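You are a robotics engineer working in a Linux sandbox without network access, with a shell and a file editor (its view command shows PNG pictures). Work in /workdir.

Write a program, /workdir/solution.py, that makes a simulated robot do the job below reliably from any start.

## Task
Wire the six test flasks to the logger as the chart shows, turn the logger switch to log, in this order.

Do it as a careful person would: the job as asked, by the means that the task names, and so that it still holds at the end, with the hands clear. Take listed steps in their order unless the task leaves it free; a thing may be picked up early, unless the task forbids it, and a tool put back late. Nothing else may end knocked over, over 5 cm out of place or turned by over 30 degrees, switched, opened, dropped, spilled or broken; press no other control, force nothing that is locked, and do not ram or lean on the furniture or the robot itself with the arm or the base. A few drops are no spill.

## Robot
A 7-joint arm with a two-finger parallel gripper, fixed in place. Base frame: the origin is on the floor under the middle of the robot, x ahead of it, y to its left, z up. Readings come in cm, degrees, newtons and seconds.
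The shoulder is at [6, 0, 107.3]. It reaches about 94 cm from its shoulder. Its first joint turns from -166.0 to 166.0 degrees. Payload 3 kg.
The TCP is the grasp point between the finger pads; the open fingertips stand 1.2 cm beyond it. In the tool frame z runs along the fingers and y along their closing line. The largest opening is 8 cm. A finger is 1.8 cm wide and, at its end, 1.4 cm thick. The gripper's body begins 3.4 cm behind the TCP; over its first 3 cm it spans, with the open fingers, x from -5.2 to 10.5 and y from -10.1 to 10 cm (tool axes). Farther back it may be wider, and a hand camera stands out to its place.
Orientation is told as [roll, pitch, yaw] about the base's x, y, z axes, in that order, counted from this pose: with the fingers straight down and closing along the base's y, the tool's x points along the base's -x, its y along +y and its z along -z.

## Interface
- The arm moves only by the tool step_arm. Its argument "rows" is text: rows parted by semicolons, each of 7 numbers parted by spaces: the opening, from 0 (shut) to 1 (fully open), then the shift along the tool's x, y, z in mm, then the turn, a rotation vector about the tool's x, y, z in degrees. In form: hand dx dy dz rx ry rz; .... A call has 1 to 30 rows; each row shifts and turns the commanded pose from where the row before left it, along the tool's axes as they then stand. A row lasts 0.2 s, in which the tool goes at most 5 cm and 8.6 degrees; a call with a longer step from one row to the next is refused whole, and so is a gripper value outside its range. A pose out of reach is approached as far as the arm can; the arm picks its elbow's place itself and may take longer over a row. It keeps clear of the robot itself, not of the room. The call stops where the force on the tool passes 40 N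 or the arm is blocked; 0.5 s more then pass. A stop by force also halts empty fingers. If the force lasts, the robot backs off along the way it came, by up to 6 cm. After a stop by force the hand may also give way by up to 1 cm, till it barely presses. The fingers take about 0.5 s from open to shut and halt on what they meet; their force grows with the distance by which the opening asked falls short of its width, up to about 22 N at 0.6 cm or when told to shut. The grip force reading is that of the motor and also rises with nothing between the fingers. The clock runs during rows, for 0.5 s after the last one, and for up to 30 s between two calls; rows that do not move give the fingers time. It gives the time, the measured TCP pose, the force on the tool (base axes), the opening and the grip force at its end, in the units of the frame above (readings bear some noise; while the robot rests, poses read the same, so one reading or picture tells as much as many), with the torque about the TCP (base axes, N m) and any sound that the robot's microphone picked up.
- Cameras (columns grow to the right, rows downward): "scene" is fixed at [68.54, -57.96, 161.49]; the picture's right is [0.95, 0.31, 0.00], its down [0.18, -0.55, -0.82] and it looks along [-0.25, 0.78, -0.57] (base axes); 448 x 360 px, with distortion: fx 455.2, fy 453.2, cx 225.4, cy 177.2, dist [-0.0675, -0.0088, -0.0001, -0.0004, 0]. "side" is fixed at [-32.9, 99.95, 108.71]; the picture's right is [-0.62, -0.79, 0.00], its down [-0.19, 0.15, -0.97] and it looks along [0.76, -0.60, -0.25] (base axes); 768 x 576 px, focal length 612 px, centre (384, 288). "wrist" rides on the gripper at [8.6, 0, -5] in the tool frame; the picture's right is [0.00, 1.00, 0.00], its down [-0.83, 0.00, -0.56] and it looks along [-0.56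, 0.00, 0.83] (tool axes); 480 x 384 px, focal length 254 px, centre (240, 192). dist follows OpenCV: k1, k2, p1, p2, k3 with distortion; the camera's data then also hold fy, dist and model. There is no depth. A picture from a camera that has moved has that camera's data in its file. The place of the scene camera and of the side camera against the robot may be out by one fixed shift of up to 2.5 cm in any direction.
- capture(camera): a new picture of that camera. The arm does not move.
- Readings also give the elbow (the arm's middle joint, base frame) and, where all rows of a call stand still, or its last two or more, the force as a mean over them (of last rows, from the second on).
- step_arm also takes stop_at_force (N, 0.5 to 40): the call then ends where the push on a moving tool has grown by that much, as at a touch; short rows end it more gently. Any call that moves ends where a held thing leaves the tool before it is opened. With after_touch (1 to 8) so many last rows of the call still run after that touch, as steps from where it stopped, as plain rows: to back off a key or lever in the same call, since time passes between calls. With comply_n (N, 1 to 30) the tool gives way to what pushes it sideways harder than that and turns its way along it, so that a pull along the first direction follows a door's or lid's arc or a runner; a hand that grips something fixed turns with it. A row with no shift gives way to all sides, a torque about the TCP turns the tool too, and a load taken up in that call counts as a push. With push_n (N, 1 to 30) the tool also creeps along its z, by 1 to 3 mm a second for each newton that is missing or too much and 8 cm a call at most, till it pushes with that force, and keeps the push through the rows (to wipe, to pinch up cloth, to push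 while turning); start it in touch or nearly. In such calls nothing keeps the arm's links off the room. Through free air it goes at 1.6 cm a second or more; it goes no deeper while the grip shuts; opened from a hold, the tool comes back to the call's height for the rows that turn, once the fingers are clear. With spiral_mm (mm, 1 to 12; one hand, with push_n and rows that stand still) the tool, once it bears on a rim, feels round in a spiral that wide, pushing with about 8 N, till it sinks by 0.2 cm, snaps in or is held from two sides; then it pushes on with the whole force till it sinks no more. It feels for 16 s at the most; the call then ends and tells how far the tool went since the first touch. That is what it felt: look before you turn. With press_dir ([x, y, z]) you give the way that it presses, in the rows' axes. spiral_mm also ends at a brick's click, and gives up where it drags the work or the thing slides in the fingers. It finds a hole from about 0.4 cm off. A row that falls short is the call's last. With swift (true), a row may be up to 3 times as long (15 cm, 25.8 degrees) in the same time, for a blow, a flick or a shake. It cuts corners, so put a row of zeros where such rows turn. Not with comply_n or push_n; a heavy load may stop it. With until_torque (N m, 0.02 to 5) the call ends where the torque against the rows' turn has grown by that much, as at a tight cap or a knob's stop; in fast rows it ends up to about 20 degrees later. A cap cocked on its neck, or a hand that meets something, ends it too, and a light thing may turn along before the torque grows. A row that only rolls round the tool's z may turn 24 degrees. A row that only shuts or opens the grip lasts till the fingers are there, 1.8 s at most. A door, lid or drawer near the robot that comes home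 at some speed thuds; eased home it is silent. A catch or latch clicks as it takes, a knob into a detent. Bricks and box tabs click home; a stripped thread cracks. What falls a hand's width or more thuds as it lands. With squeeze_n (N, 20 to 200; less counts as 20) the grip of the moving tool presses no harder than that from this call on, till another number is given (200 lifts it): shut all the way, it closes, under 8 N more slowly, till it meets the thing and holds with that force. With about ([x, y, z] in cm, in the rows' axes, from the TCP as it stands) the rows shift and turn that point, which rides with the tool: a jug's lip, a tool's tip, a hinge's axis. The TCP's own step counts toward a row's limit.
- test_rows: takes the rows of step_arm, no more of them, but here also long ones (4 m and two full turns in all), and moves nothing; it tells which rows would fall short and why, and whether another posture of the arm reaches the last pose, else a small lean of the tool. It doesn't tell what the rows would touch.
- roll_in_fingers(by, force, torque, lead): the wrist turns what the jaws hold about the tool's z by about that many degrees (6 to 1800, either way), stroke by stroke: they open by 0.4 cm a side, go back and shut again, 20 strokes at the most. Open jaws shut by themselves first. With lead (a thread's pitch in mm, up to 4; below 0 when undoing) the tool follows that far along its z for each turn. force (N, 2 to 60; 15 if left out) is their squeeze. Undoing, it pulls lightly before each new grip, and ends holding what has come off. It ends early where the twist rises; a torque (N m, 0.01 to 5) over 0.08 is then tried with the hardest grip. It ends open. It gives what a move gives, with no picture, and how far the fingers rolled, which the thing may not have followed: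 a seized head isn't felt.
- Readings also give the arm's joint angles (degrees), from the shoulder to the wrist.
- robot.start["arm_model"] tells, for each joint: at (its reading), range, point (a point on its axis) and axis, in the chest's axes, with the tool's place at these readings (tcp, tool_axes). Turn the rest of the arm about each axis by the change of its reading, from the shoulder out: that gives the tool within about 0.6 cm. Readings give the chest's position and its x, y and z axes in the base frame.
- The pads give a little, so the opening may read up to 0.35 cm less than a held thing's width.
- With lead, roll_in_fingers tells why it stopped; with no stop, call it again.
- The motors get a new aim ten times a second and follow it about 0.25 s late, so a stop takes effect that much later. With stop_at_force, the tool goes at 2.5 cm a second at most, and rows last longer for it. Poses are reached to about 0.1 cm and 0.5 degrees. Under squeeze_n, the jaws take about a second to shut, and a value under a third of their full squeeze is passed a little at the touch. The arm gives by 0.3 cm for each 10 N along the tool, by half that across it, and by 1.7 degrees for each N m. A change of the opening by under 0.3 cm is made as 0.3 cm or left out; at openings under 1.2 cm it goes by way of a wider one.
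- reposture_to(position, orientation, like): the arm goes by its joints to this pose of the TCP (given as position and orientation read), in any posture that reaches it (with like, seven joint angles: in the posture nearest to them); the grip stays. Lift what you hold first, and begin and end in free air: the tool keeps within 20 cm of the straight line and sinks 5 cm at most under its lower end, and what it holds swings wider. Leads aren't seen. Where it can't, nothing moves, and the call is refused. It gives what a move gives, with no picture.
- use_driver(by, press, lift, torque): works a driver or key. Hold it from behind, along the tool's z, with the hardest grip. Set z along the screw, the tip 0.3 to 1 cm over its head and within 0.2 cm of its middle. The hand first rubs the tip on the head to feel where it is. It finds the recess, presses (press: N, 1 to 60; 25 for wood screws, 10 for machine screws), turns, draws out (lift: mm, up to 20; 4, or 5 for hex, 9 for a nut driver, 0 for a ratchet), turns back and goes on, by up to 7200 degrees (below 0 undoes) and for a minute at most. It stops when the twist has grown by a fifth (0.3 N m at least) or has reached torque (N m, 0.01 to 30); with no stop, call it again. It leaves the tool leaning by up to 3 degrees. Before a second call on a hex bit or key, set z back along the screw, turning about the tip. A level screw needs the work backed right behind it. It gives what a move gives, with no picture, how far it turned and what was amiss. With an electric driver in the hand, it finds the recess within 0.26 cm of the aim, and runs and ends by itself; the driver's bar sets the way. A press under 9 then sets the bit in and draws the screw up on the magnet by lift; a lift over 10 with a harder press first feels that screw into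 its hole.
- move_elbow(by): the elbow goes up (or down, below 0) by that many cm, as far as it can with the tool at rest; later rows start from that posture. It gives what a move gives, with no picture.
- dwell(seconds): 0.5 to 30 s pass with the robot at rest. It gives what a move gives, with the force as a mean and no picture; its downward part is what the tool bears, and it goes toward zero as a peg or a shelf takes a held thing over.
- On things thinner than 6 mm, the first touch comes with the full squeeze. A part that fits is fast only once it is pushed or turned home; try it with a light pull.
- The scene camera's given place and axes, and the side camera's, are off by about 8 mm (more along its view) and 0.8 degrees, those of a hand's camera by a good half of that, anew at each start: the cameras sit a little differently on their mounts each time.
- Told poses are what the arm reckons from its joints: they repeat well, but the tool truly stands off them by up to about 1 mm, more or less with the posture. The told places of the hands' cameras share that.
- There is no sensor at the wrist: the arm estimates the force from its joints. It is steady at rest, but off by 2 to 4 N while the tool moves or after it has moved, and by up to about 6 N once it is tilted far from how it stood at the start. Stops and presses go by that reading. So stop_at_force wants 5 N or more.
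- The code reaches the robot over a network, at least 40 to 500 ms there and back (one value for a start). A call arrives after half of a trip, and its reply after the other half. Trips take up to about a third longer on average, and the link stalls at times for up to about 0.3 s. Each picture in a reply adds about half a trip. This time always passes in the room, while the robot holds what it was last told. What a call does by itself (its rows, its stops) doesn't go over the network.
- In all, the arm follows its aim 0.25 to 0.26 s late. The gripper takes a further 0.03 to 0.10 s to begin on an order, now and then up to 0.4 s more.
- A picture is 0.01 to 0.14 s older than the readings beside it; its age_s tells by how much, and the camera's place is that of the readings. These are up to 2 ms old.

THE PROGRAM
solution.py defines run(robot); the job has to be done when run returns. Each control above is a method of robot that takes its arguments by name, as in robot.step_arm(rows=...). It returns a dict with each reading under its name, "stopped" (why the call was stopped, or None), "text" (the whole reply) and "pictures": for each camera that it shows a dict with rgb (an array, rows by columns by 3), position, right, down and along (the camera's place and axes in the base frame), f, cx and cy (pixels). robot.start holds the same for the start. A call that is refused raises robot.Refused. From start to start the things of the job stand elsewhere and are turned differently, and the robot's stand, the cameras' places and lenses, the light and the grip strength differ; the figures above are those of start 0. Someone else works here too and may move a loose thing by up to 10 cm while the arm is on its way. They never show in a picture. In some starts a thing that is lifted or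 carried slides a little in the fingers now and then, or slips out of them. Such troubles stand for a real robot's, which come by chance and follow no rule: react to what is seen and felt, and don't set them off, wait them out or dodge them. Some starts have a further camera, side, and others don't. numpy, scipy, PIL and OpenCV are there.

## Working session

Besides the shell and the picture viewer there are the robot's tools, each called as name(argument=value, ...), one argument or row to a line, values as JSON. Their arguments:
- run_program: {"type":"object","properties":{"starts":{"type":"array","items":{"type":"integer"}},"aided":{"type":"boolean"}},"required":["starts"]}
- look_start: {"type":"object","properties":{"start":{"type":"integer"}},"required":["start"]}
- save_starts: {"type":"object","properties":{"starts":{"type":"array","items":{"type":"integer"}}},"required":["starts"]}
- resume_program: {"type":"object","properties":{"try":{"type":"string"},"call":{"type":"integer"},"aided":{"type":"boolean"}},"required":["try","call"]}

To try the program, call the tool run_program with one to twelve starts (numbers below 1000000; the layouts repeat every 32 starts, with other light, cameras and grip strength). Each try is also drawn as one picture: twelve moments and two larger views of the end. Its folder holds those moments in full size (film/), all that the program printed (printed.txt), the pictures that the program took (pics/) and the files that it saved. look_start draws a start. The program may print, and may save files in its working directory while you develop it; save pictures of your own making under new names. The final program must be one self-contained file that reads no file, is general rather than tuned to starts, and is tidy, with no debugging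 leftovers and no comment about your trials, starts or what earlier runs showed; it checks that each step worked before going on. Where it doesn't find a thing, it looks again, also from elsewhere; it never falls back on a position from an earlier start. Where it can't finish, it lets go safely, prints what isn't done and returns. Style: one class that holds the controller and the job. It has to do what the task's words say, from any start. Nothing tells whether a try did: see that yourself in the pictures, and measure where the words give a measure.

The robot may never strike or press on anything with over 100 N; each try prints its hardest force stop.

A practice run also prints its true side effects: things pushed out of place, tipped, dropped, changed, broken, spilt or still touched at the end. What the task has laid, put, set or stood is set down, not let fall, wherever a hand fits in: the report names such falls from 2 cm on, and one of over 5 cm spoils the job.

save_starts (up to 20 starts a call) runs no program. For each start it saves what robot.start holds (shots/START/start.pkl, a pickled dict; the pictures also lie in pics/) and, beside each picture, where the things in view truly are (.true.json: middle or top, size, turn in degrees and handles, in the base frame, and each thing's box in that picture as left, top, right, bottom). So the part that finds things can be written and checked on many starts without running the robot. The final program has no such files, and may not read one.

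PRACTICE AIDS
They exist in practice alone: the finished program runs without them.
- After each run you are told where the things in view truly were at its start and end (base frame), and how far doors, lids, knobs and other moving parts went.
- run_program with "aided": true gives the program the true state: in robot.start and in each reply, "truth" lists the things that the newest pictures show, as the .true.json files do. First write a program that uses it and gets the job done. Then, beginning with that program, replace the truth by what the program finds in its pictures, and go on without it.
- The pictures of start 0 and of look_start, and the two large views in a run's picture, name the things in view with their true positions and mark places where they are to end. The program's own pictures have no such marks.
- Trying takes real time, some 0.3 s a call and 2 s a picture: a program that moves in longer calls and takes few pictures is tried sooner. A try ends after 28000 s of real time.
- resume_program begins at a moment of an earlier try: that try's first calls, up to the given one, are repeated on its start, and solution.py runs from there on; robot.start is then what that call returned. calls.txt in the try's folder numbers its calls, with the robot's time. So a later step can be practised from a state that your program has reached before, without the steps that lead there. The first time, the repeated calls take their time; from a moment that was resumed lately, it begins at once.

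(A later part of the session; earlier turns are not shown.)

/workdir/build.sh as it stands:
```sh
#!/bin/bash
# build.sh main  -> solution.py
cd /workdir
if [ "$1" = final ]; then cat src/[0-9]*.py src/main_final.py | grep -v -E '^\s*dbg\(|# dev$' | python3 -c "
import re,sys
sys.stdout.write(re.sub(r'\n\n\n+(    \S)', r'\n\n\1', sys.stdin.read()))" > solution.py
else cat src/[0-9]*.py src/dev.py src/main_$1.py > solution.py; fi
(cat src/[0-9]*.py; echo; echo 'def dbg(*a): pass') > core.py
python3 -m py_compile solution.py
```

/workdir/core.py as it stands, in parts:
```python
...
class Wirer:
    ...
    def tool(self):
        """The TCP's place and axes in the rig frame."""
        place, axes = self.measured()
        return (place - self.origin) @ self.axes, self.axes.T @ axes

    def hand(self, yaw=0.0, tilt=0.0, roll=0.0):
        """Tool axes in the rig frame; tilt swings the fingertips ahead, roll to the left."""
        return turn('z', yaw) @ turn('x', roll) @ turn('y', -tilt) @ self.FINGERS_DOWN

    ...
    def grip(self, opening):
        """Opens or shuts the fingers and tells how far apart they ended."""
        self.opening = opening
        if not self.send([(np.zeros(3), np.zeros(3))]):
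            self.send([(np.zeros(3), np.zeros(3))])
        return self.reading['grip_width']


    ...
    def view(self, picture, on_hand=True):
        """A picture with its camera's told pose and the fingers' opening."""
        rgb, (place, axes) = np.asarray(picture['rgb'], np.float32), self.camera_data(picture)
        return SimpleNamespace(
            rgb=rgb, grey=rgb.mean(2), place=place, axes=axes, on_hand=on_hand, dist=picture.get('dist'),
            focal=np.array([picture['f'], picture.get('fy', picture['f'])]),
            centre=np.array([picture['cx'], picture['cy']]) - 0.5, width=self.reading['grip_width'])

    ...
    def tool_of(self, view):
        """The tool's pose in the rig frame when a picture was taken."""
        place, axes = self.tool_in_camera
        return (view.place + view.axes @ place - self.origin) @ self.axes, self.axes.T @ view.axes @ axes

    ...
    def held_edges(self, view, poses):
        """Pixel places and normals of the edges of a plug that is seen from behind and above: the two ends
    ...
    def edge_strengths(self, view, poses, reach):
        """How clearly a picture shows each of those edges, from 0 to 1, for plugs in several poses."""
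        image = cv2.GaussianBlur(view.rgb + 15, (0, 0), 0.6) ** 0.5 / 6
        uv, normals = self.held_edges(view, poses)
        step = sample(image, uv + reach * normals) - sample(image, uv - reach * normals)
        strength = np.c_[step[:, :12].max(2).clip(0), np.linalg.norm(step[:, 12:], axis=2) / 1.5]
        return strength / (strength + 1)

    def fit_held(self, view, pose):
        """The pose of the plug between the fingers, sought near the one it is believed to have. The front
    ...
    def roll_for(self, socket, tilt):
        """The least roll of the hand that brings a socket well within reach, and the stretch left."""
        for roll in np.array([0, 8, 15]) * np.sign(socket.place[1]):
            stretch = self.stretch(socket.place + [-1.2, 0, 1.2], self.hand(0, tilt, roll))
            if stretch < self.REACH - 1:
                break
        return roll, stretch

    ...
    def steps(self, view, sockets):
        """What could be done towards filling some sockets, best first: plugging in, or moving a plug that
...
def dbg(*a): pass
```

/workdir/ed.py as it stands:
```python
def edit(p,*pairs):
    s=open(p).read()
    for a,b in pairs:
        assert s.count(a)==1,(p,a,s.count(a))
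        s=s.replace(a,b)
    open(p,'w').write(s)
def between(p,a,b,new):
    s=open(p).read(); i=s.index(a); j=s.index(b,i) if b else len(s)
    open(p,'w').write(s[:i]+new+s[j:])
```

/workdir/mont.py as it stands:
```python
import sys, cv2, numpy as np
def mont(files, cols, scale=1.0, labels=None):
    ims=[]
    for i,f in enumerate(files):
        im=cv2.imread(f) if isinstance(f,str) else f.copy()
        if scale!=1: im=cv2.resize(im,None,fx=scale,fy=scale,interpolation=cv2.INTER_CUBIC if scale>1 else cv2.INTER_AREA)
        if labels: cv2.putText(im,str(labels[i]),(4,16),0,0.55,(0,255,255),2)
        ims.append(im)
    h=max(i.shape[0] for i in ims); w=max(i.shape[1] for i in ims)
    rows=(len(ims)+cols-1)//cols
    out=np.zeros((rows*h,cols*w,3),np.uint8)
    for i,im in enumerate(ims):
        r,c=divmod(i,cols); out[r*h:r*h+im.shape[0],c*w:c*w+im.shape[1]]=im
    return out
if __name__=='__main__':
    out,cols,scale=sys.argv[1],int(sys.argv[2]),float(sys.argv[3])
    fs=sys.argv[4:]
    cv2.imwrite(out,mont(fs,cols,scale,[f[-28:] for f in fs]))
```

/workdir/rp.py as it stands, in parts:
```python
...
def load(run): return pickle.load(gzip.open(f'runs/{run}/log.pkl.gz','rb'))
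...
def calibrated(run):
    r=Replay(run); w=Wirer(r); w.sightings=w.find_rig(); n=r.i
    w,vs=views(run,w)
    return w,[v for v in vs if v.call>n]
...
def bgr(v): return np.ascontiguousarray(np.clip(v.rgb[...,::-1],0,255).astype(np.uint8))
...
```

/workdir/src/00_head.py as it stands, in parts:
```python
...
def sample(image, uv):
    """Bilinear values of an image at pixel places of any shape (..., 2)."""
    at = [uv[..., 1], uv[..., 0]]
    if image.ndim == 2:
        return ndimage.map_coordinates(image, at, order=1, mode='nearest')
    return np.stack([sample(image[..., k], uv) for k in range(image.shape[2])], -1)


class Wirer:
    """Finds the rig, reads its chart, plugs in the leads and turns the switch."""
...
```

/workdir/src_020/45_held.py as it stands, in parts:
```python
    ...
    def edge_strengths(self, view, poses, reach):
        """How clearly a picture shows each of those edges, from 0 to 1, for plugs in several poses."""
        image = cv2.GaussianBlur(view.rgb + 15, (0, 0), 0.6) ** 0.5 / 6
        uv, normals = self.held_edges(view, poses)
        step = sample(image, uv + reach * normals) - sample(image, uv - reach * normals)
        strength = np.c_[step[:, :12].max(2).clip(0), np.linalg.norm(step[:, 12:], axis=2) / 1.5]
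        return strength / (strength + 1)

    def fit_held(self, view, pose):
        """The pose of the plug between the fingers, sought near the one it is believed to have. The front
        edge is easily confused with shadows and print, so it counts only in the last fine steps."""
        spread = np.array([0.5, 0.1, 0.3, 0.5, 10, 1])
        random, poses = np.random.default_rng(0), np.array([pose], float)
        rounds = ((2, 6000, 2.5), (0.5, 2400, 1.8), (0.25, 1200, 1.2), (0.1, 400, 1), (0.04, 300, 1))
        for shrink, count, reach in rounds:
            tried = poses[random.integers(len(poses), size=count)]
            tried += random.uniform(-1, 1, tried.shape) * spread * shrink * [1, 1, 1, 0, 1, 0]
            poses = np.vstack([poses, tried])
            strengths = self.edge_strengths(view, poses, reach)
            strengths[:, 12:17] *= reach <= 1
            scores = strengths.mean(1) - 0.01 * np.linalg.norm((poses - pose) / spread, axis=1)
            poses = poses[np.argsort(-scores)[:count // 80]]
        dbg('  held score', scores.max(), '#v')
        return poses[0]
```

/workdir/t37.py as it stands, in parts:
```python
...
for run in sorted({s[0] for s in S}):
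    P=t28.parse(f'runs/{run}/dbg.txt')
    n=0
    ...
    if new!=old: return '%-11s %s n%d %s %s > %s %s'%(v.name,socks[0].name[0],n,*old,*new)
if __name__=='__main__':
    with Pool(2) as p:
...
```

View /workdir/m.png

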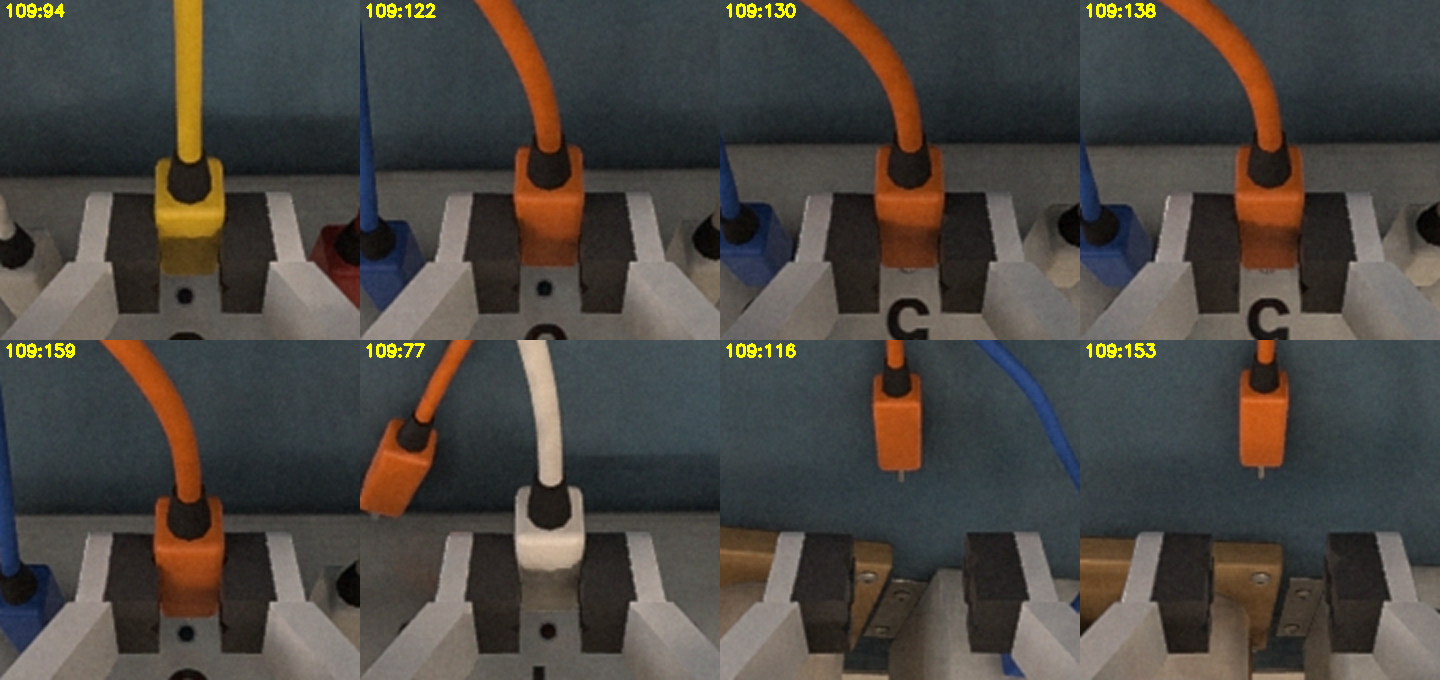

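```bash
cd /workdir && cat > t38.py <<'EOF'
from rp import *
import re,sys,glob
# collect every first held view with believed pose = dbg-consistent
w,vs=calibrated('020_start109'); V={v.call:v for v in vs}
ims=[]
for c in (94,122,159):
    v=V[c]; place,axes=w.tool_of(v)
    # believed: plug level, 0.5 ahead, 1.2 below
    believed=np.r_[place+[0.5-(0.3 if c>100 else 0)*0,0,-1.2],0,0,0]
    for fix in (None,0):
        if fix is None: seen=w.fit_held(v,believed)
        else:
            P=np.array([np.r_[believed[:3]+[x,y,z],0,0,0] for x in np.arange(-.8,.5,.04) for y in (0.1,.13,.16) for z in np.arange(-.3,.3,.03)])
            s=w.edge_strengths(v,P,1).mean(1); seen=P[s.argmax()]
        st=w.edge_strengths(v,seen[None],1)[0]
        print(c,fix,np.round(seen-believed,2),round(st.mean(),3),np.round(st,1))
        k=5; im=cv2.resize(bgr(v),None,fx=k,fy=k,interpolation=cv2.INTER_CUBIC)
        for p in w.held_edges(v,seen[None])[0][0]: cv2.circle(im,tuple(np.rint((p+.5)*k-.5).astype(int)),2,(255,255,0),-1)
        ims.append(im[215*k:320*k,220*k:268*k])
cv2.imwrite('m.png',np.hstack(ims))
EOF
python3 t38.py
```

```text
94 None [-0.06  0.    0.11  0.   -1.22  0.  ] 0.339 [0.4 0.4 0.4 0.4 0.4 0.4 0.4 0.5 0.5 0.5 0.5 0.4 0.1 0.1 0.1 0.2 0.2 0.4
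 0.3 0.2 0.3 0.3 0.3 0.4 0.2 0.4 0.4 0.1 0.4 0.3 0.3 0.4 0.2]
94 0 [ 0.48  0.1  -0.15  0.    0.    0.  ] 0.2 [0.1 0.2 0.4 0.4 0.3 0.2 0.2 0.4 0.5 0.4 0.2 0.  0.1 0.1 0.1 0.2 0.2 0.1
 0.1 0.1 0.  0.1 0.1 0.1 0.2 0.3 0.2 0.1 0.3 0.2 0.3 0.3 0.3]
122 None [-0.17  0.   -0.17  0.   -4.01  0.  ] 0.263 [0.4 0.4 0.4 0.3 0.4 0.3 0.4 0.4 0.4 0.4 0.4 0.4 0.  0.  0.  0.  0.  0.4
 0.3 0.2 0.3 0.3 0.2 0.3 0.1 0.3 0.3 0.2 0.3 0.3 0.2 0.3 0.1]
122 0 [ 0.28  0.1  -0.24  0.    0.    0.  ] 0.157 [0.3 0.3 0.3 0.2 0.  0.  0.1 0.3 0.4 0.3 0.1 0.  0.2 0.2 0.2 0.2 0.2 0.1
 0.1 0.1 0.  0.  0.1 0.1 0.1 0.2 0.1 0.1 0.2 0.1 0.1 0.2 0.2]
159 None [-0.05 -0.01 -0.04  0.   -4.02  0.  ] 0.264 [0.4 0.4 0.4 0.4 0.4 0.4 0.4 0.4 0.4 0.4 0.4 0.4 0.  0.  0.  0.1 0.  0.4
 0.4 0.1 0.3 0.2 0.2 0.3 0.1 0.3 0.3 0.2 0.3 0.2 0.2 0.3 0.1]
159 0 [0.16 0.1  0.06 0.   0.   0.  ] 0.137 [0.3 0.3 0.2 0.1 0.1 0.  0.1 0.3 0.3 0.1 0.  0.  0.2 0.2 0.2 0.2 0.2 0.1
 0.2 0.1 0.1 0.  0.1 0.1 0.1 0.1 0.1 0.1 0.1 0.  0.1 0.1 0.1]
```

View /workdir/m.png

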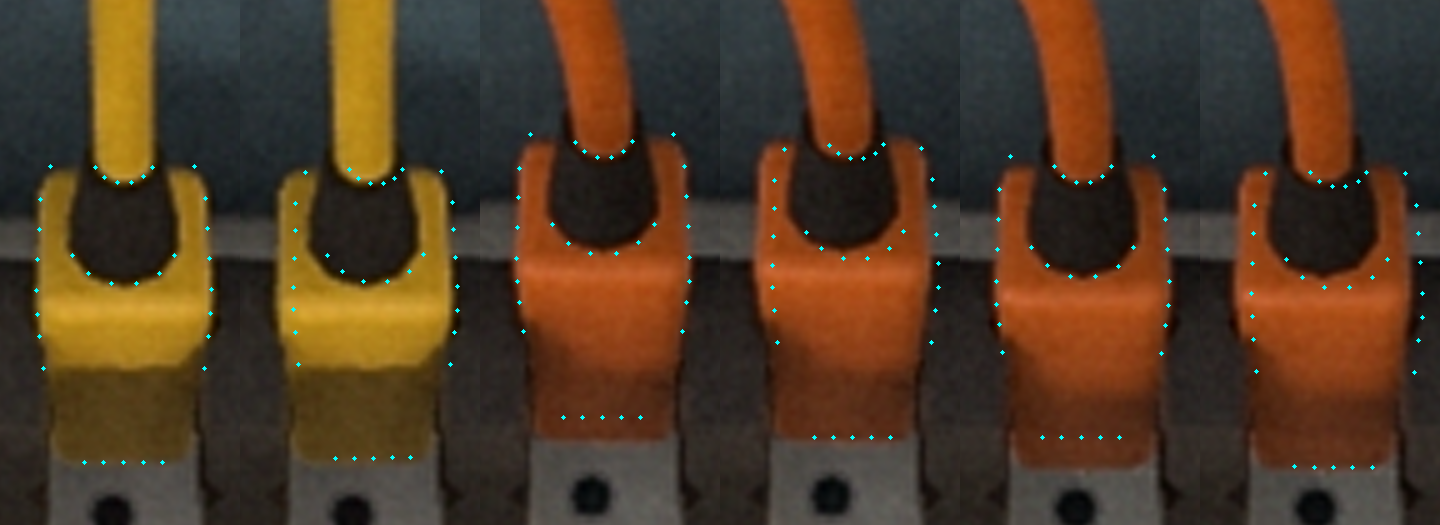

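```bash
cd /workdir && ls runs | cut -d_ -f1 | uniq -c | tail -9 | tr '\n' ' '; cat > h1.py <<'EOF'
from rp import *
import re,sys,glob,os
from multiprocessing import Pool
def one(run):
    L=[l for l in open(f'runs/{run}/dbg.txt') if '#v' not in l and '[stop' not in l]
    try: w,vs=calibrated(run)
    except BaseException as e: print(run,'skip',e); return []
    V={v.call:v for v in vs}; out=[]; _,log=load(run)
    for i,l in enumerate(L):
        if l.startswith('--'):
            col=l.split()[1]; name=' '.join(l.split()[2:4]); g=eval(l[l.index('{'):]); n=0
        m=re.match(r'\s+held (\d+) \[(.*?)\]',l)
        if m:
            c=int(m[1]); d=np.array(m[2].split(),float); v=V[c]; n+=1
            nxt=[]
            for x in L[i+1:i+6]:
                if re.match(r'\s+(push|SPIRAL|HARDER|again|ASKEW)',x): nxt.append(x.strip())
                else: break
            so=w.CHANNELS[int(name[-1])-1] if name[0]=='c' else w.FLASKS['ABCDEF'.index(name[-1])]
            w.reading=next(r for a,k,r in log[c-2::-1] if a!='capture'); place,axes=w.tool()
            v.rgb=np.uint8(v.rgb); v.grey=None
            out.append(SimpleNamespace(run=run,call=c,col=col,name=name,grip=g,n=n,d=d,nxt=nxt,view=v,place=place,axes=axes,socket=so,st=dict(origin=w.origin,axes=w.axes,mount=w.mount,tool_in_camera=w.tool_in_camera)))
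    return out
if __name__=='__main__':
    runs=[os.path.basename(d) for a in sys.argv[1:] for d in sorted(glob.glob(f'runs/{a}_start*'))]
    with Pool(2) as p: H=sum(p.map(one,runs,1),[])
    pickle.dump(H,open('H.pkl','wb')); print(len(H))
EOF
time OMP_NUM_THREADS=1 python3 h1.py 013 015 016 020
```

```text
      7 012       8 013       1 014      10 015      10 016       1 017       1 018       4 019      10 020 multiprocessing.pool.RemoteTraceback: 
"""
Traceback (most recent call last):
  File "/workdir/h1.py", line 11, in one
    col=l.split()[1]; name=' '.join(l.split()[2:4]); g=eval(l[l.index('{'):]); n=0
                                                       ~~~~^^^^^^^^^^^^^^^^^^
  File "<string>", line 1
    {'tilt': 12.0, 'ahead': -0.5, 'aside': 0.0, 'opening': 2.4, 'cost': 0.09} harm 0.23
                                                                              ^^^^
SyntaxError: invalid syntax
"""

The above exception was the direct cause of the following exception:

Traceback (most recent call last):
  File "/workdir/h1.py", line 26, in <module>
    with Pool(2) as p: H=sum(p.map(one,runs,1),[])
                             ~~~~~^^^^^^^^^^^^
  File "<string>", line 1
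    {'tilt': 12.0, 'ahead': -0.5, 'aside': 0.0, 'opening': 2.4, 'cost': 0.09} harm 0.23
                                                                              ^^^^
SyntaxError: invalid syntax

real	0m59.680s
user	1m48.684s
sys	0m7.307s
```

```bash
cd /workdir && sed -i "s/g=eval(l\[l.index('{'):\])/g=eval(l[l.index('{'):l.index('}')+1])/" h1.py && time OMP_NUM_THREADS=1 python3 h1.py 013 015 016 020 && cat > h2.py <<'EOF'
from rp import *
import re
H=pickle.load(open('H.pkl','rb'))
F=[h for h in H if h.n==1]
D=np.array([h.d for h in F]); print(len(F),D.mean(0).round(2),D.std(0).round(2)); print(np.histogram(D[:,3],[-40,-10,-6,-4,-2,2,4,6,10,40])[0])
for h in F:
    bad=any(x.startswith(('SPIRAL','HARDER','ASKEW')) for x in h.nxt)
    if bad or abs(h.d[3])>4: print(h.run,h.call,h.col,h.name,h.d,'|',' '.join(re.sub(r'\] \[.*\]',']',re.sub(' +',' ',x)) for x in h.nxt[:2]))
EOF
python3 h2.py
```

```text
474
461 [ 0.01 -0.01  0.01  0.65] [0.13 0.07 0.05 1.46]
[  0   1   2   6 399  40   7   6   0]
013_start36 41 white channel 4 [-0.05 -0.07 -0.05  4.05] | push [-0.04 0.1 0.05] snap
013_start36 188 white flask E [-0.12 -0.06 -0.09  4.42] | push [0.03 0.06 0. ] snap
013_start37 130 yellow flask B [ 0.04 -0.08 -0.01  5.07] | push [0.17 0.07 0. ] snap
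013_start38 55 blue channel 6 [ 0.11  0.12 -0.04  0.92] | push [-1.35 0.13 -0.02] None SPIRAL [ 0.07 -0.14 -0.07] snap
013_start38 172 green flask C [-0.03  0.04  0.2   4.7 ] | push [-1.16 0.06 0.1 ] None SPIRAL [-0.37 -0.13 0.24] None
013_start38 193 red flask A [0.06 0.11 0.03 1.12] | push [-0.98 -0.04 0.03] None SPIRAL [ 0.34 -0.17 0.06] snap
013_start42 171 yellow flask B [ 0.05 -0.1  -0.04  6.64] | push [ 0.02 0. -0.04] None SPIRAL [ 0.28 0.02 -0.01] snap
015_start43 161 red flask A [ 0.02 -0.08  0.02  1.73] | push [-0.28 0.1 0.09] None SPIRAL [-0.22 0.09 0.01] None
015_start43 236 blue flask D [ 0.2  -0.08  0.06 -1.55] | push [-0.2 0.01 -0. ] None SPIRAL [-0.15 0.21 0.02] None
015_start47 43 red channel 2 [ 0.01  0.04 -0.07  6.03] | push [ 0.02 0.06 -0.06] snap
016_start34 160 yellow flask B [ 0.18  0.01 -0.11  7.39] | push [ 0.05 0.02 -0.04] snap
016_start41 148 red flask A [-0.03  0.01  0.03  1.73] | push [-0.08 -0.02 0.07] None HARDER [0.11 0.04 0.05] snap
016_start44 86 white channel 4 [ 0.01 -0.02  0.09  1.48] | push [-1.41 0.04 0.03] None SPIRAL [-0.05 -0.05 0.21] snap
016_start44 187 green flask C [0.21 0.03 0.01 0.47] | push [-0.16 -0.03 0.02] None HARDER [-0.19 0. -0. ] snap
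016_start57 219 red flask A [ 0.06 -0.12  0.05  2.65] | push [ 0.14 -0.01 0.07] None HARDER [0.31 0.01 0.09] snap
016_start58 119 blue channel 6 [ 0.21  0.04 -0.09  8.57] | push [-0.22 0.08 -0.07] None HARDER [0.03 0.1 0.05] snap
016_start59 148 yellow flask B [ 0.15 -0.05 -0.08  6.26] | push [ 0.33 0.01 -0.02] snap
020_start107 153 yellow flask B [ 0.03  0.05  0.05 -0.14] | push [-0.18 0. 0.08] None HARDER [ 0.25 -0.01 -0.03] snap
020_start109 122 orange channel 5 [-0.25  0.11 -0.15 -6.4 ] | push [-1.43 0.04 0.01] None SPIRAL [-0.67 -0.02 -0.29] None
020_start109 159 orange channel 5 [-0.08  0.14 -0.04 -4.17] | push [-1.4 0.02 0.05] None SPIRAL [-0.59 0.01 -0.23] None
020_start109 195 green flask C [ 0.19  0.15 -0.04  4.77] | push [ 0.22 0.03 -0. ] snap again [ 0.21 0.03 -0.01] None
020_start124 766 green flask C [ 0.07  0.14  0.06 -4.24] | push [ 0.2 -0.06 -0.02] snap again [ 0.21 -0.06 -0.01] None
020_start124 783 white flask E [-0.22  0.12  0.01  4.43] | push [ 0.02 -0.04 0.02] snap again [ 0.03 -0.04 0.02] None
020_start124 1044 yellow channel 3 [-0.02  0.11  0.07 -0.4 ] | push [-1.4 0.71 0.12] None SPIRAL [-1.36 1.69 -0.12] None
020_start124 1084 yellow channel 3 [-0.12  0.12 -0.    3.76] | push [-0.37 0.05 0.03] None HARDER [-0.33 0.07 -0.09] None
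020_start124 1305 red channel 2 [ 0.17  0.11 -0.08 -0.34] | push [-0.28 0.04 -0.04] None HARDER [-0.23 0.04 -0.05] None
020_start125 40 white channel 4 [-0.18 -0.16  0.15  3.19] | push [-1.31 0.05 0.11] None SPIRAL [-0.54 0.07 0.19] None
020_start156 185 white flask E [-0.05  0.02  0.    6.75] | push [ 0.21 -0.03 -0.01] snap again [ 0.21 -0.03 -0.04] None
020_start156 201 blue flask D [0.09 0.05 0.05 4.53] | push [ 0.27 -0. -0.01] snap again [ 0.27 -0. 0.01] None
real	0m59.053s
user	1m47.679s
sys	0m6.880s
```

```bash
cd /workdir && cat > h3.py <<'EOF'
from rp import *
import sys
from multiprocessing import Pool
H=[h for h in pickle.load(open('H.pkl','rb')) if h.n==1]
_start,_=load('012_start0'); w=Wirer(SimpleNamespace(start=_start))
def prep(h):
    vars(w).update(h.st); v=SimpleNamespace(**vars(h.view)); v.rgb=np.float32(v.rgb); v.grey=v.rgb.mean(2)
    roll=w.roll_for(SimpleNamespace(place=h.socket),h.grip['tilt'])[0]
    ax=w.hand(0,h.grip['tilt'],roll)
    held=np.array([-h.grip['ahead'],0,w.PLUG[2]-w.GRIP_Z])@w.hand(0,h.grip['tilt'])
    return v,np.r_[h.place+h.axes@held,0,0,roll]
def strengths(view,poses,reach,gain):
    image = cv2.GaussianBlur(view.rgb + 15, (0, 0), 0.6) ** 0.5 / 6
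    uv, normals = w.held_edges(view, poses)
    a,b=sample(image, uv + reach * normals),sample(image, uv - reach * normals)
    step=a-b
    s = np.c_[step[:, :12].max(2).clip(0), np.linalg.norm(step[:, 12:], axis=2) / 1.5]
    hue=np.linalg.norm(a/a.mean(2,keepdims=True)-b/b.mean(2,keepdims=True),axis=2)[:,12:17]*gain
    return s/(s+1),hue/(hue+1)
def fit(view,pose,mode,gain=2,rear=1):
    spread = np.array([0.5, 0.1, 0.3, 0.5, 10, 1])
    random, poses = np.random.default_rng(0), np.array([pose], float)
    for shrink, count, reach in ((2, 6000, 2.5), (0.5, 2400, 1.8), (0.25, 1200, 1.2), (0.1, 400, 1), (0.04, 300, 1)):
        tried = poses[random.integers(len(poses), size=count)]
        tried += random.uniform(-1, 1, tried.shape) * spread * shrink * [1, 1, 1, 0, 1, 0]
        poses = np.vstack([poses, tried])
        s,hue = strengths(view, poses, reach, gain)
        if mode==0: s[:,12:17]*=reach<=1
        elif mode==1: s[:,12:17]=np.maximum(s[:,12:17]*(reach<=1),hue)
        elif mode==2: s[:,12:17]=s[:,12:17]*(reach<=1)+hue
        elif mode==3: s[:,12:17]=hue
        s[:,6:12]*=rear
        scores = s.mean(1) - 0.01 * np.linalg.norm((poses - pose) / spread, axis=1)
        poses = poses[np.argsort(-scores)[:count // 80]]
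    return poses[0]
VAR=eval(sys.argv[1]) if len(sys.argv)>1 and __name__=='__main__' else []
def one(k):
    v,b=prep(H[k]); return [fit(v,b,*a)-b for a in VAR]
if __name__=='__main__':
    ks=[k for k,h in enumerate(H) if abs(h.d[3]-0.6)>2 or k%4==0]
    with Pool(2) as p: R=np.array(p.map(one,ks,4))
    pickle.dump((ks,VAR,R),open('R.pkl','wb')); print(len(ks))
    for i,a in enumerate(VAR):
        r=R[:,i]; tip=r[:,2]+3*np.sin(np.radians(r[:,4]))
        print(a,r.mean(0)[[0,2,4]].round(2),r.std(0)[[0,2,4]].round(2),np.histogram(r[:,4],[-40,-6,-4,-2,0,2,4,6,40])[0],'tip %.2f %.2f'%(tip.mean(),tip.std()),
          ' '.join('%s %.1f'%(c[:2],np.std([x for x,k in zip(r[:,4],ks) if H[k].col==c])) for c in w.COLOURS))
EOF
time OMP_NUM_THREADS=1 python3 h3.py "[(0,),(1,2),(2,2),(3,3),(2,3,0.5)]"
```

```text
155
(0,) [0.   0.01 0.91] [0.13 0.06 2.13] [ 1  2  7 37 73 23  7  5] tip 0.05 0.13 re 1.5 or 1.7 ye 2.3 gr 2.2 bl 2.6 wh 2.1
(1, 2) [0.   0.01 0.94] [0.14 0.06 2.  ] [ 0  1  5 37 78 23  5  6] tip 0.06 0.11 re 1.6 or 1.0 ye 2.3 gr 2.0 bl 2.6 wh 2.1
(2, 2) [0.   0.01 1.  ] [0.13 0.06 2.  ] [ 0  1  8 35 76 24  6  5] tip 0.06 0.12 re 1.5 or 1.0 ye 2.3 gr 2.0 bl 2.6 wh 2.1
(3, 3) [-0.    0.02  1.11] [0.14 0.06 1.97] [ 0  1  8 29 74 33  7  3] tip 0.07 0.12 re 1.6 or 1.2 ye 2.3 gr 2.1 bl 2.4 wh 1.9
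(2, 3, 0.5) [0.   0.01 1.06] [0.13 0.06 2.05] [ 0  1  7 36 73 26  7  5] tip 0.07 0.12 re 1.5 or 1.1 ye 2.4 gr 2.0 bl 2.6 wh 2.2
real	1m29.995s
user	2m43.440s
sys	0m9.913s
```

```bash
cd /workdir && cat > h4.py <<'EOF'
from h3 import *
import re
ks,VAR,R=pickle.load(open('R.pkl','rb'))
for k,r in zip(ks,R):
    tip=r[:,2]+3*np.sin(np.radians(r[:,4]))
    if abs(r[0,4]-r[1,4])>1.5 or abs(tip[0]-tip[1])>0.08: h=H[k]; print(h.run,h.call,h.col,h.name,r[:,4].round(1),tip.round(2),' '.join(re.sub(r'\] \[.*\]',']',re.sub(' +',' ',x)) for x in h.nxt[:2]))
EOF
python3 h4.py
```

```text
013_start38 172 green flask C [4.7 2.1 1.6 2.  1.5] [0.4  0.16 0.11 0.16 0.11] push [-1.16 0.06 0.1 ] None SPIRAL [-0.37 -0.13 0.24] None
015_start43 28 green channel 1 [ 1.4 -0.2 -0.1 -0.2 -0.2] [ 0.12 -0.01 -0.02 -0.01 -0.03] push [0.05 0.07 0.01] snap
016_start44 86 white channel 4 [1.9 0.2 0.2 0.5 0.4] [0.16 0.02 0.02 0.05 0.03] push [-1.41 0.04 0.03] None SPIRAL [-0.05 -0.05 0.21] snap
020_start109 122 orange channel 5 [-6.3 -0.9 -0.6 -0.8 -0.6] [-0.53 -0.11 -0.12 -0.12 -0.09] push [-1.43 0.04 0.01] None SPIRAL [-0.67 -0.02 -0.29] None
020_start109 159 orange channel 5 [-4.2  0.9  1.   0.7  1.4] [-0.21  0.13  0.14  0.14  0.14] push [-1.4 0.02 0.05] None SPIRAL [-0.59 0.01 -0.23] None
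020_start125 40 white channel 4 [3.2 1.9 1.4 1.4 1.4] [0.31 0.19 0.15 0.16 0.15] push [-1.31 0.05 0.11] None SPIRAL [-0.54 0.07 0.19] None
```

```bash
cd /workdir && python3 - <<'EOF'
from ed import *
edit('src/45_held.py',
('''        """How clearly a picture shows each of those edges, from 0 to 1, for plugs in several poses."""
''','''        """How clearly a picture shows each of those edges, from 0 to 1, for plugs in several poses; last
        comes how clearly the hue changes at the front edge."""
'''),
("""        step = sample(image, uv + reach * normals) - sample(image, uv - reach * normals)
        strength = np.c_[step[:, :12].max(2).clip(0), np.linalg.norm(step[:, 12:], axis=2) / 1.5]
""","""        sides = np.array([sample(image, uv + sense * reach * normals) for sense in (1, -1)])
        step, hue = (outer - inner for outer, inner in (sides, sides / sides.mean(3, keepdims=True)))
        strength = np.c_[step[:, :12].max(2).clip(0), np.linalg.norm(step[:, 12:], axis=2) / 1.5,
                         2 * np.linalg.norm(hue[:, 12:17], axis=2)]
"""),
("""        edge is easily confused with shadows and print, so it counts only in the last fine steps.""",
"""        edge is easily confused with shadows and print, so only its hue counts till the last fine steps."""),
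("0.01 * np.linalg.norm((poses","0.009 * np.linalg.norm((poses"))
EOF
./build.sh job && python3 - <<'EOF'
from h3 import *
for h in H:
    if (h.run,h.call) in (('020_start109',122),('013_start38',172),('016_start44',86)):
        v,b=prep(h); print((w.fit_held(v,b)-b).round(2))
EOF
```

```text
[0.1  0.05 0.01 0.   1.72 0.  ]
[-0.06 -0.02  0.02  0.    0.52  0.  ]
[-0.06  0.11 -0.09  0.   -0.58  0.  ]
```

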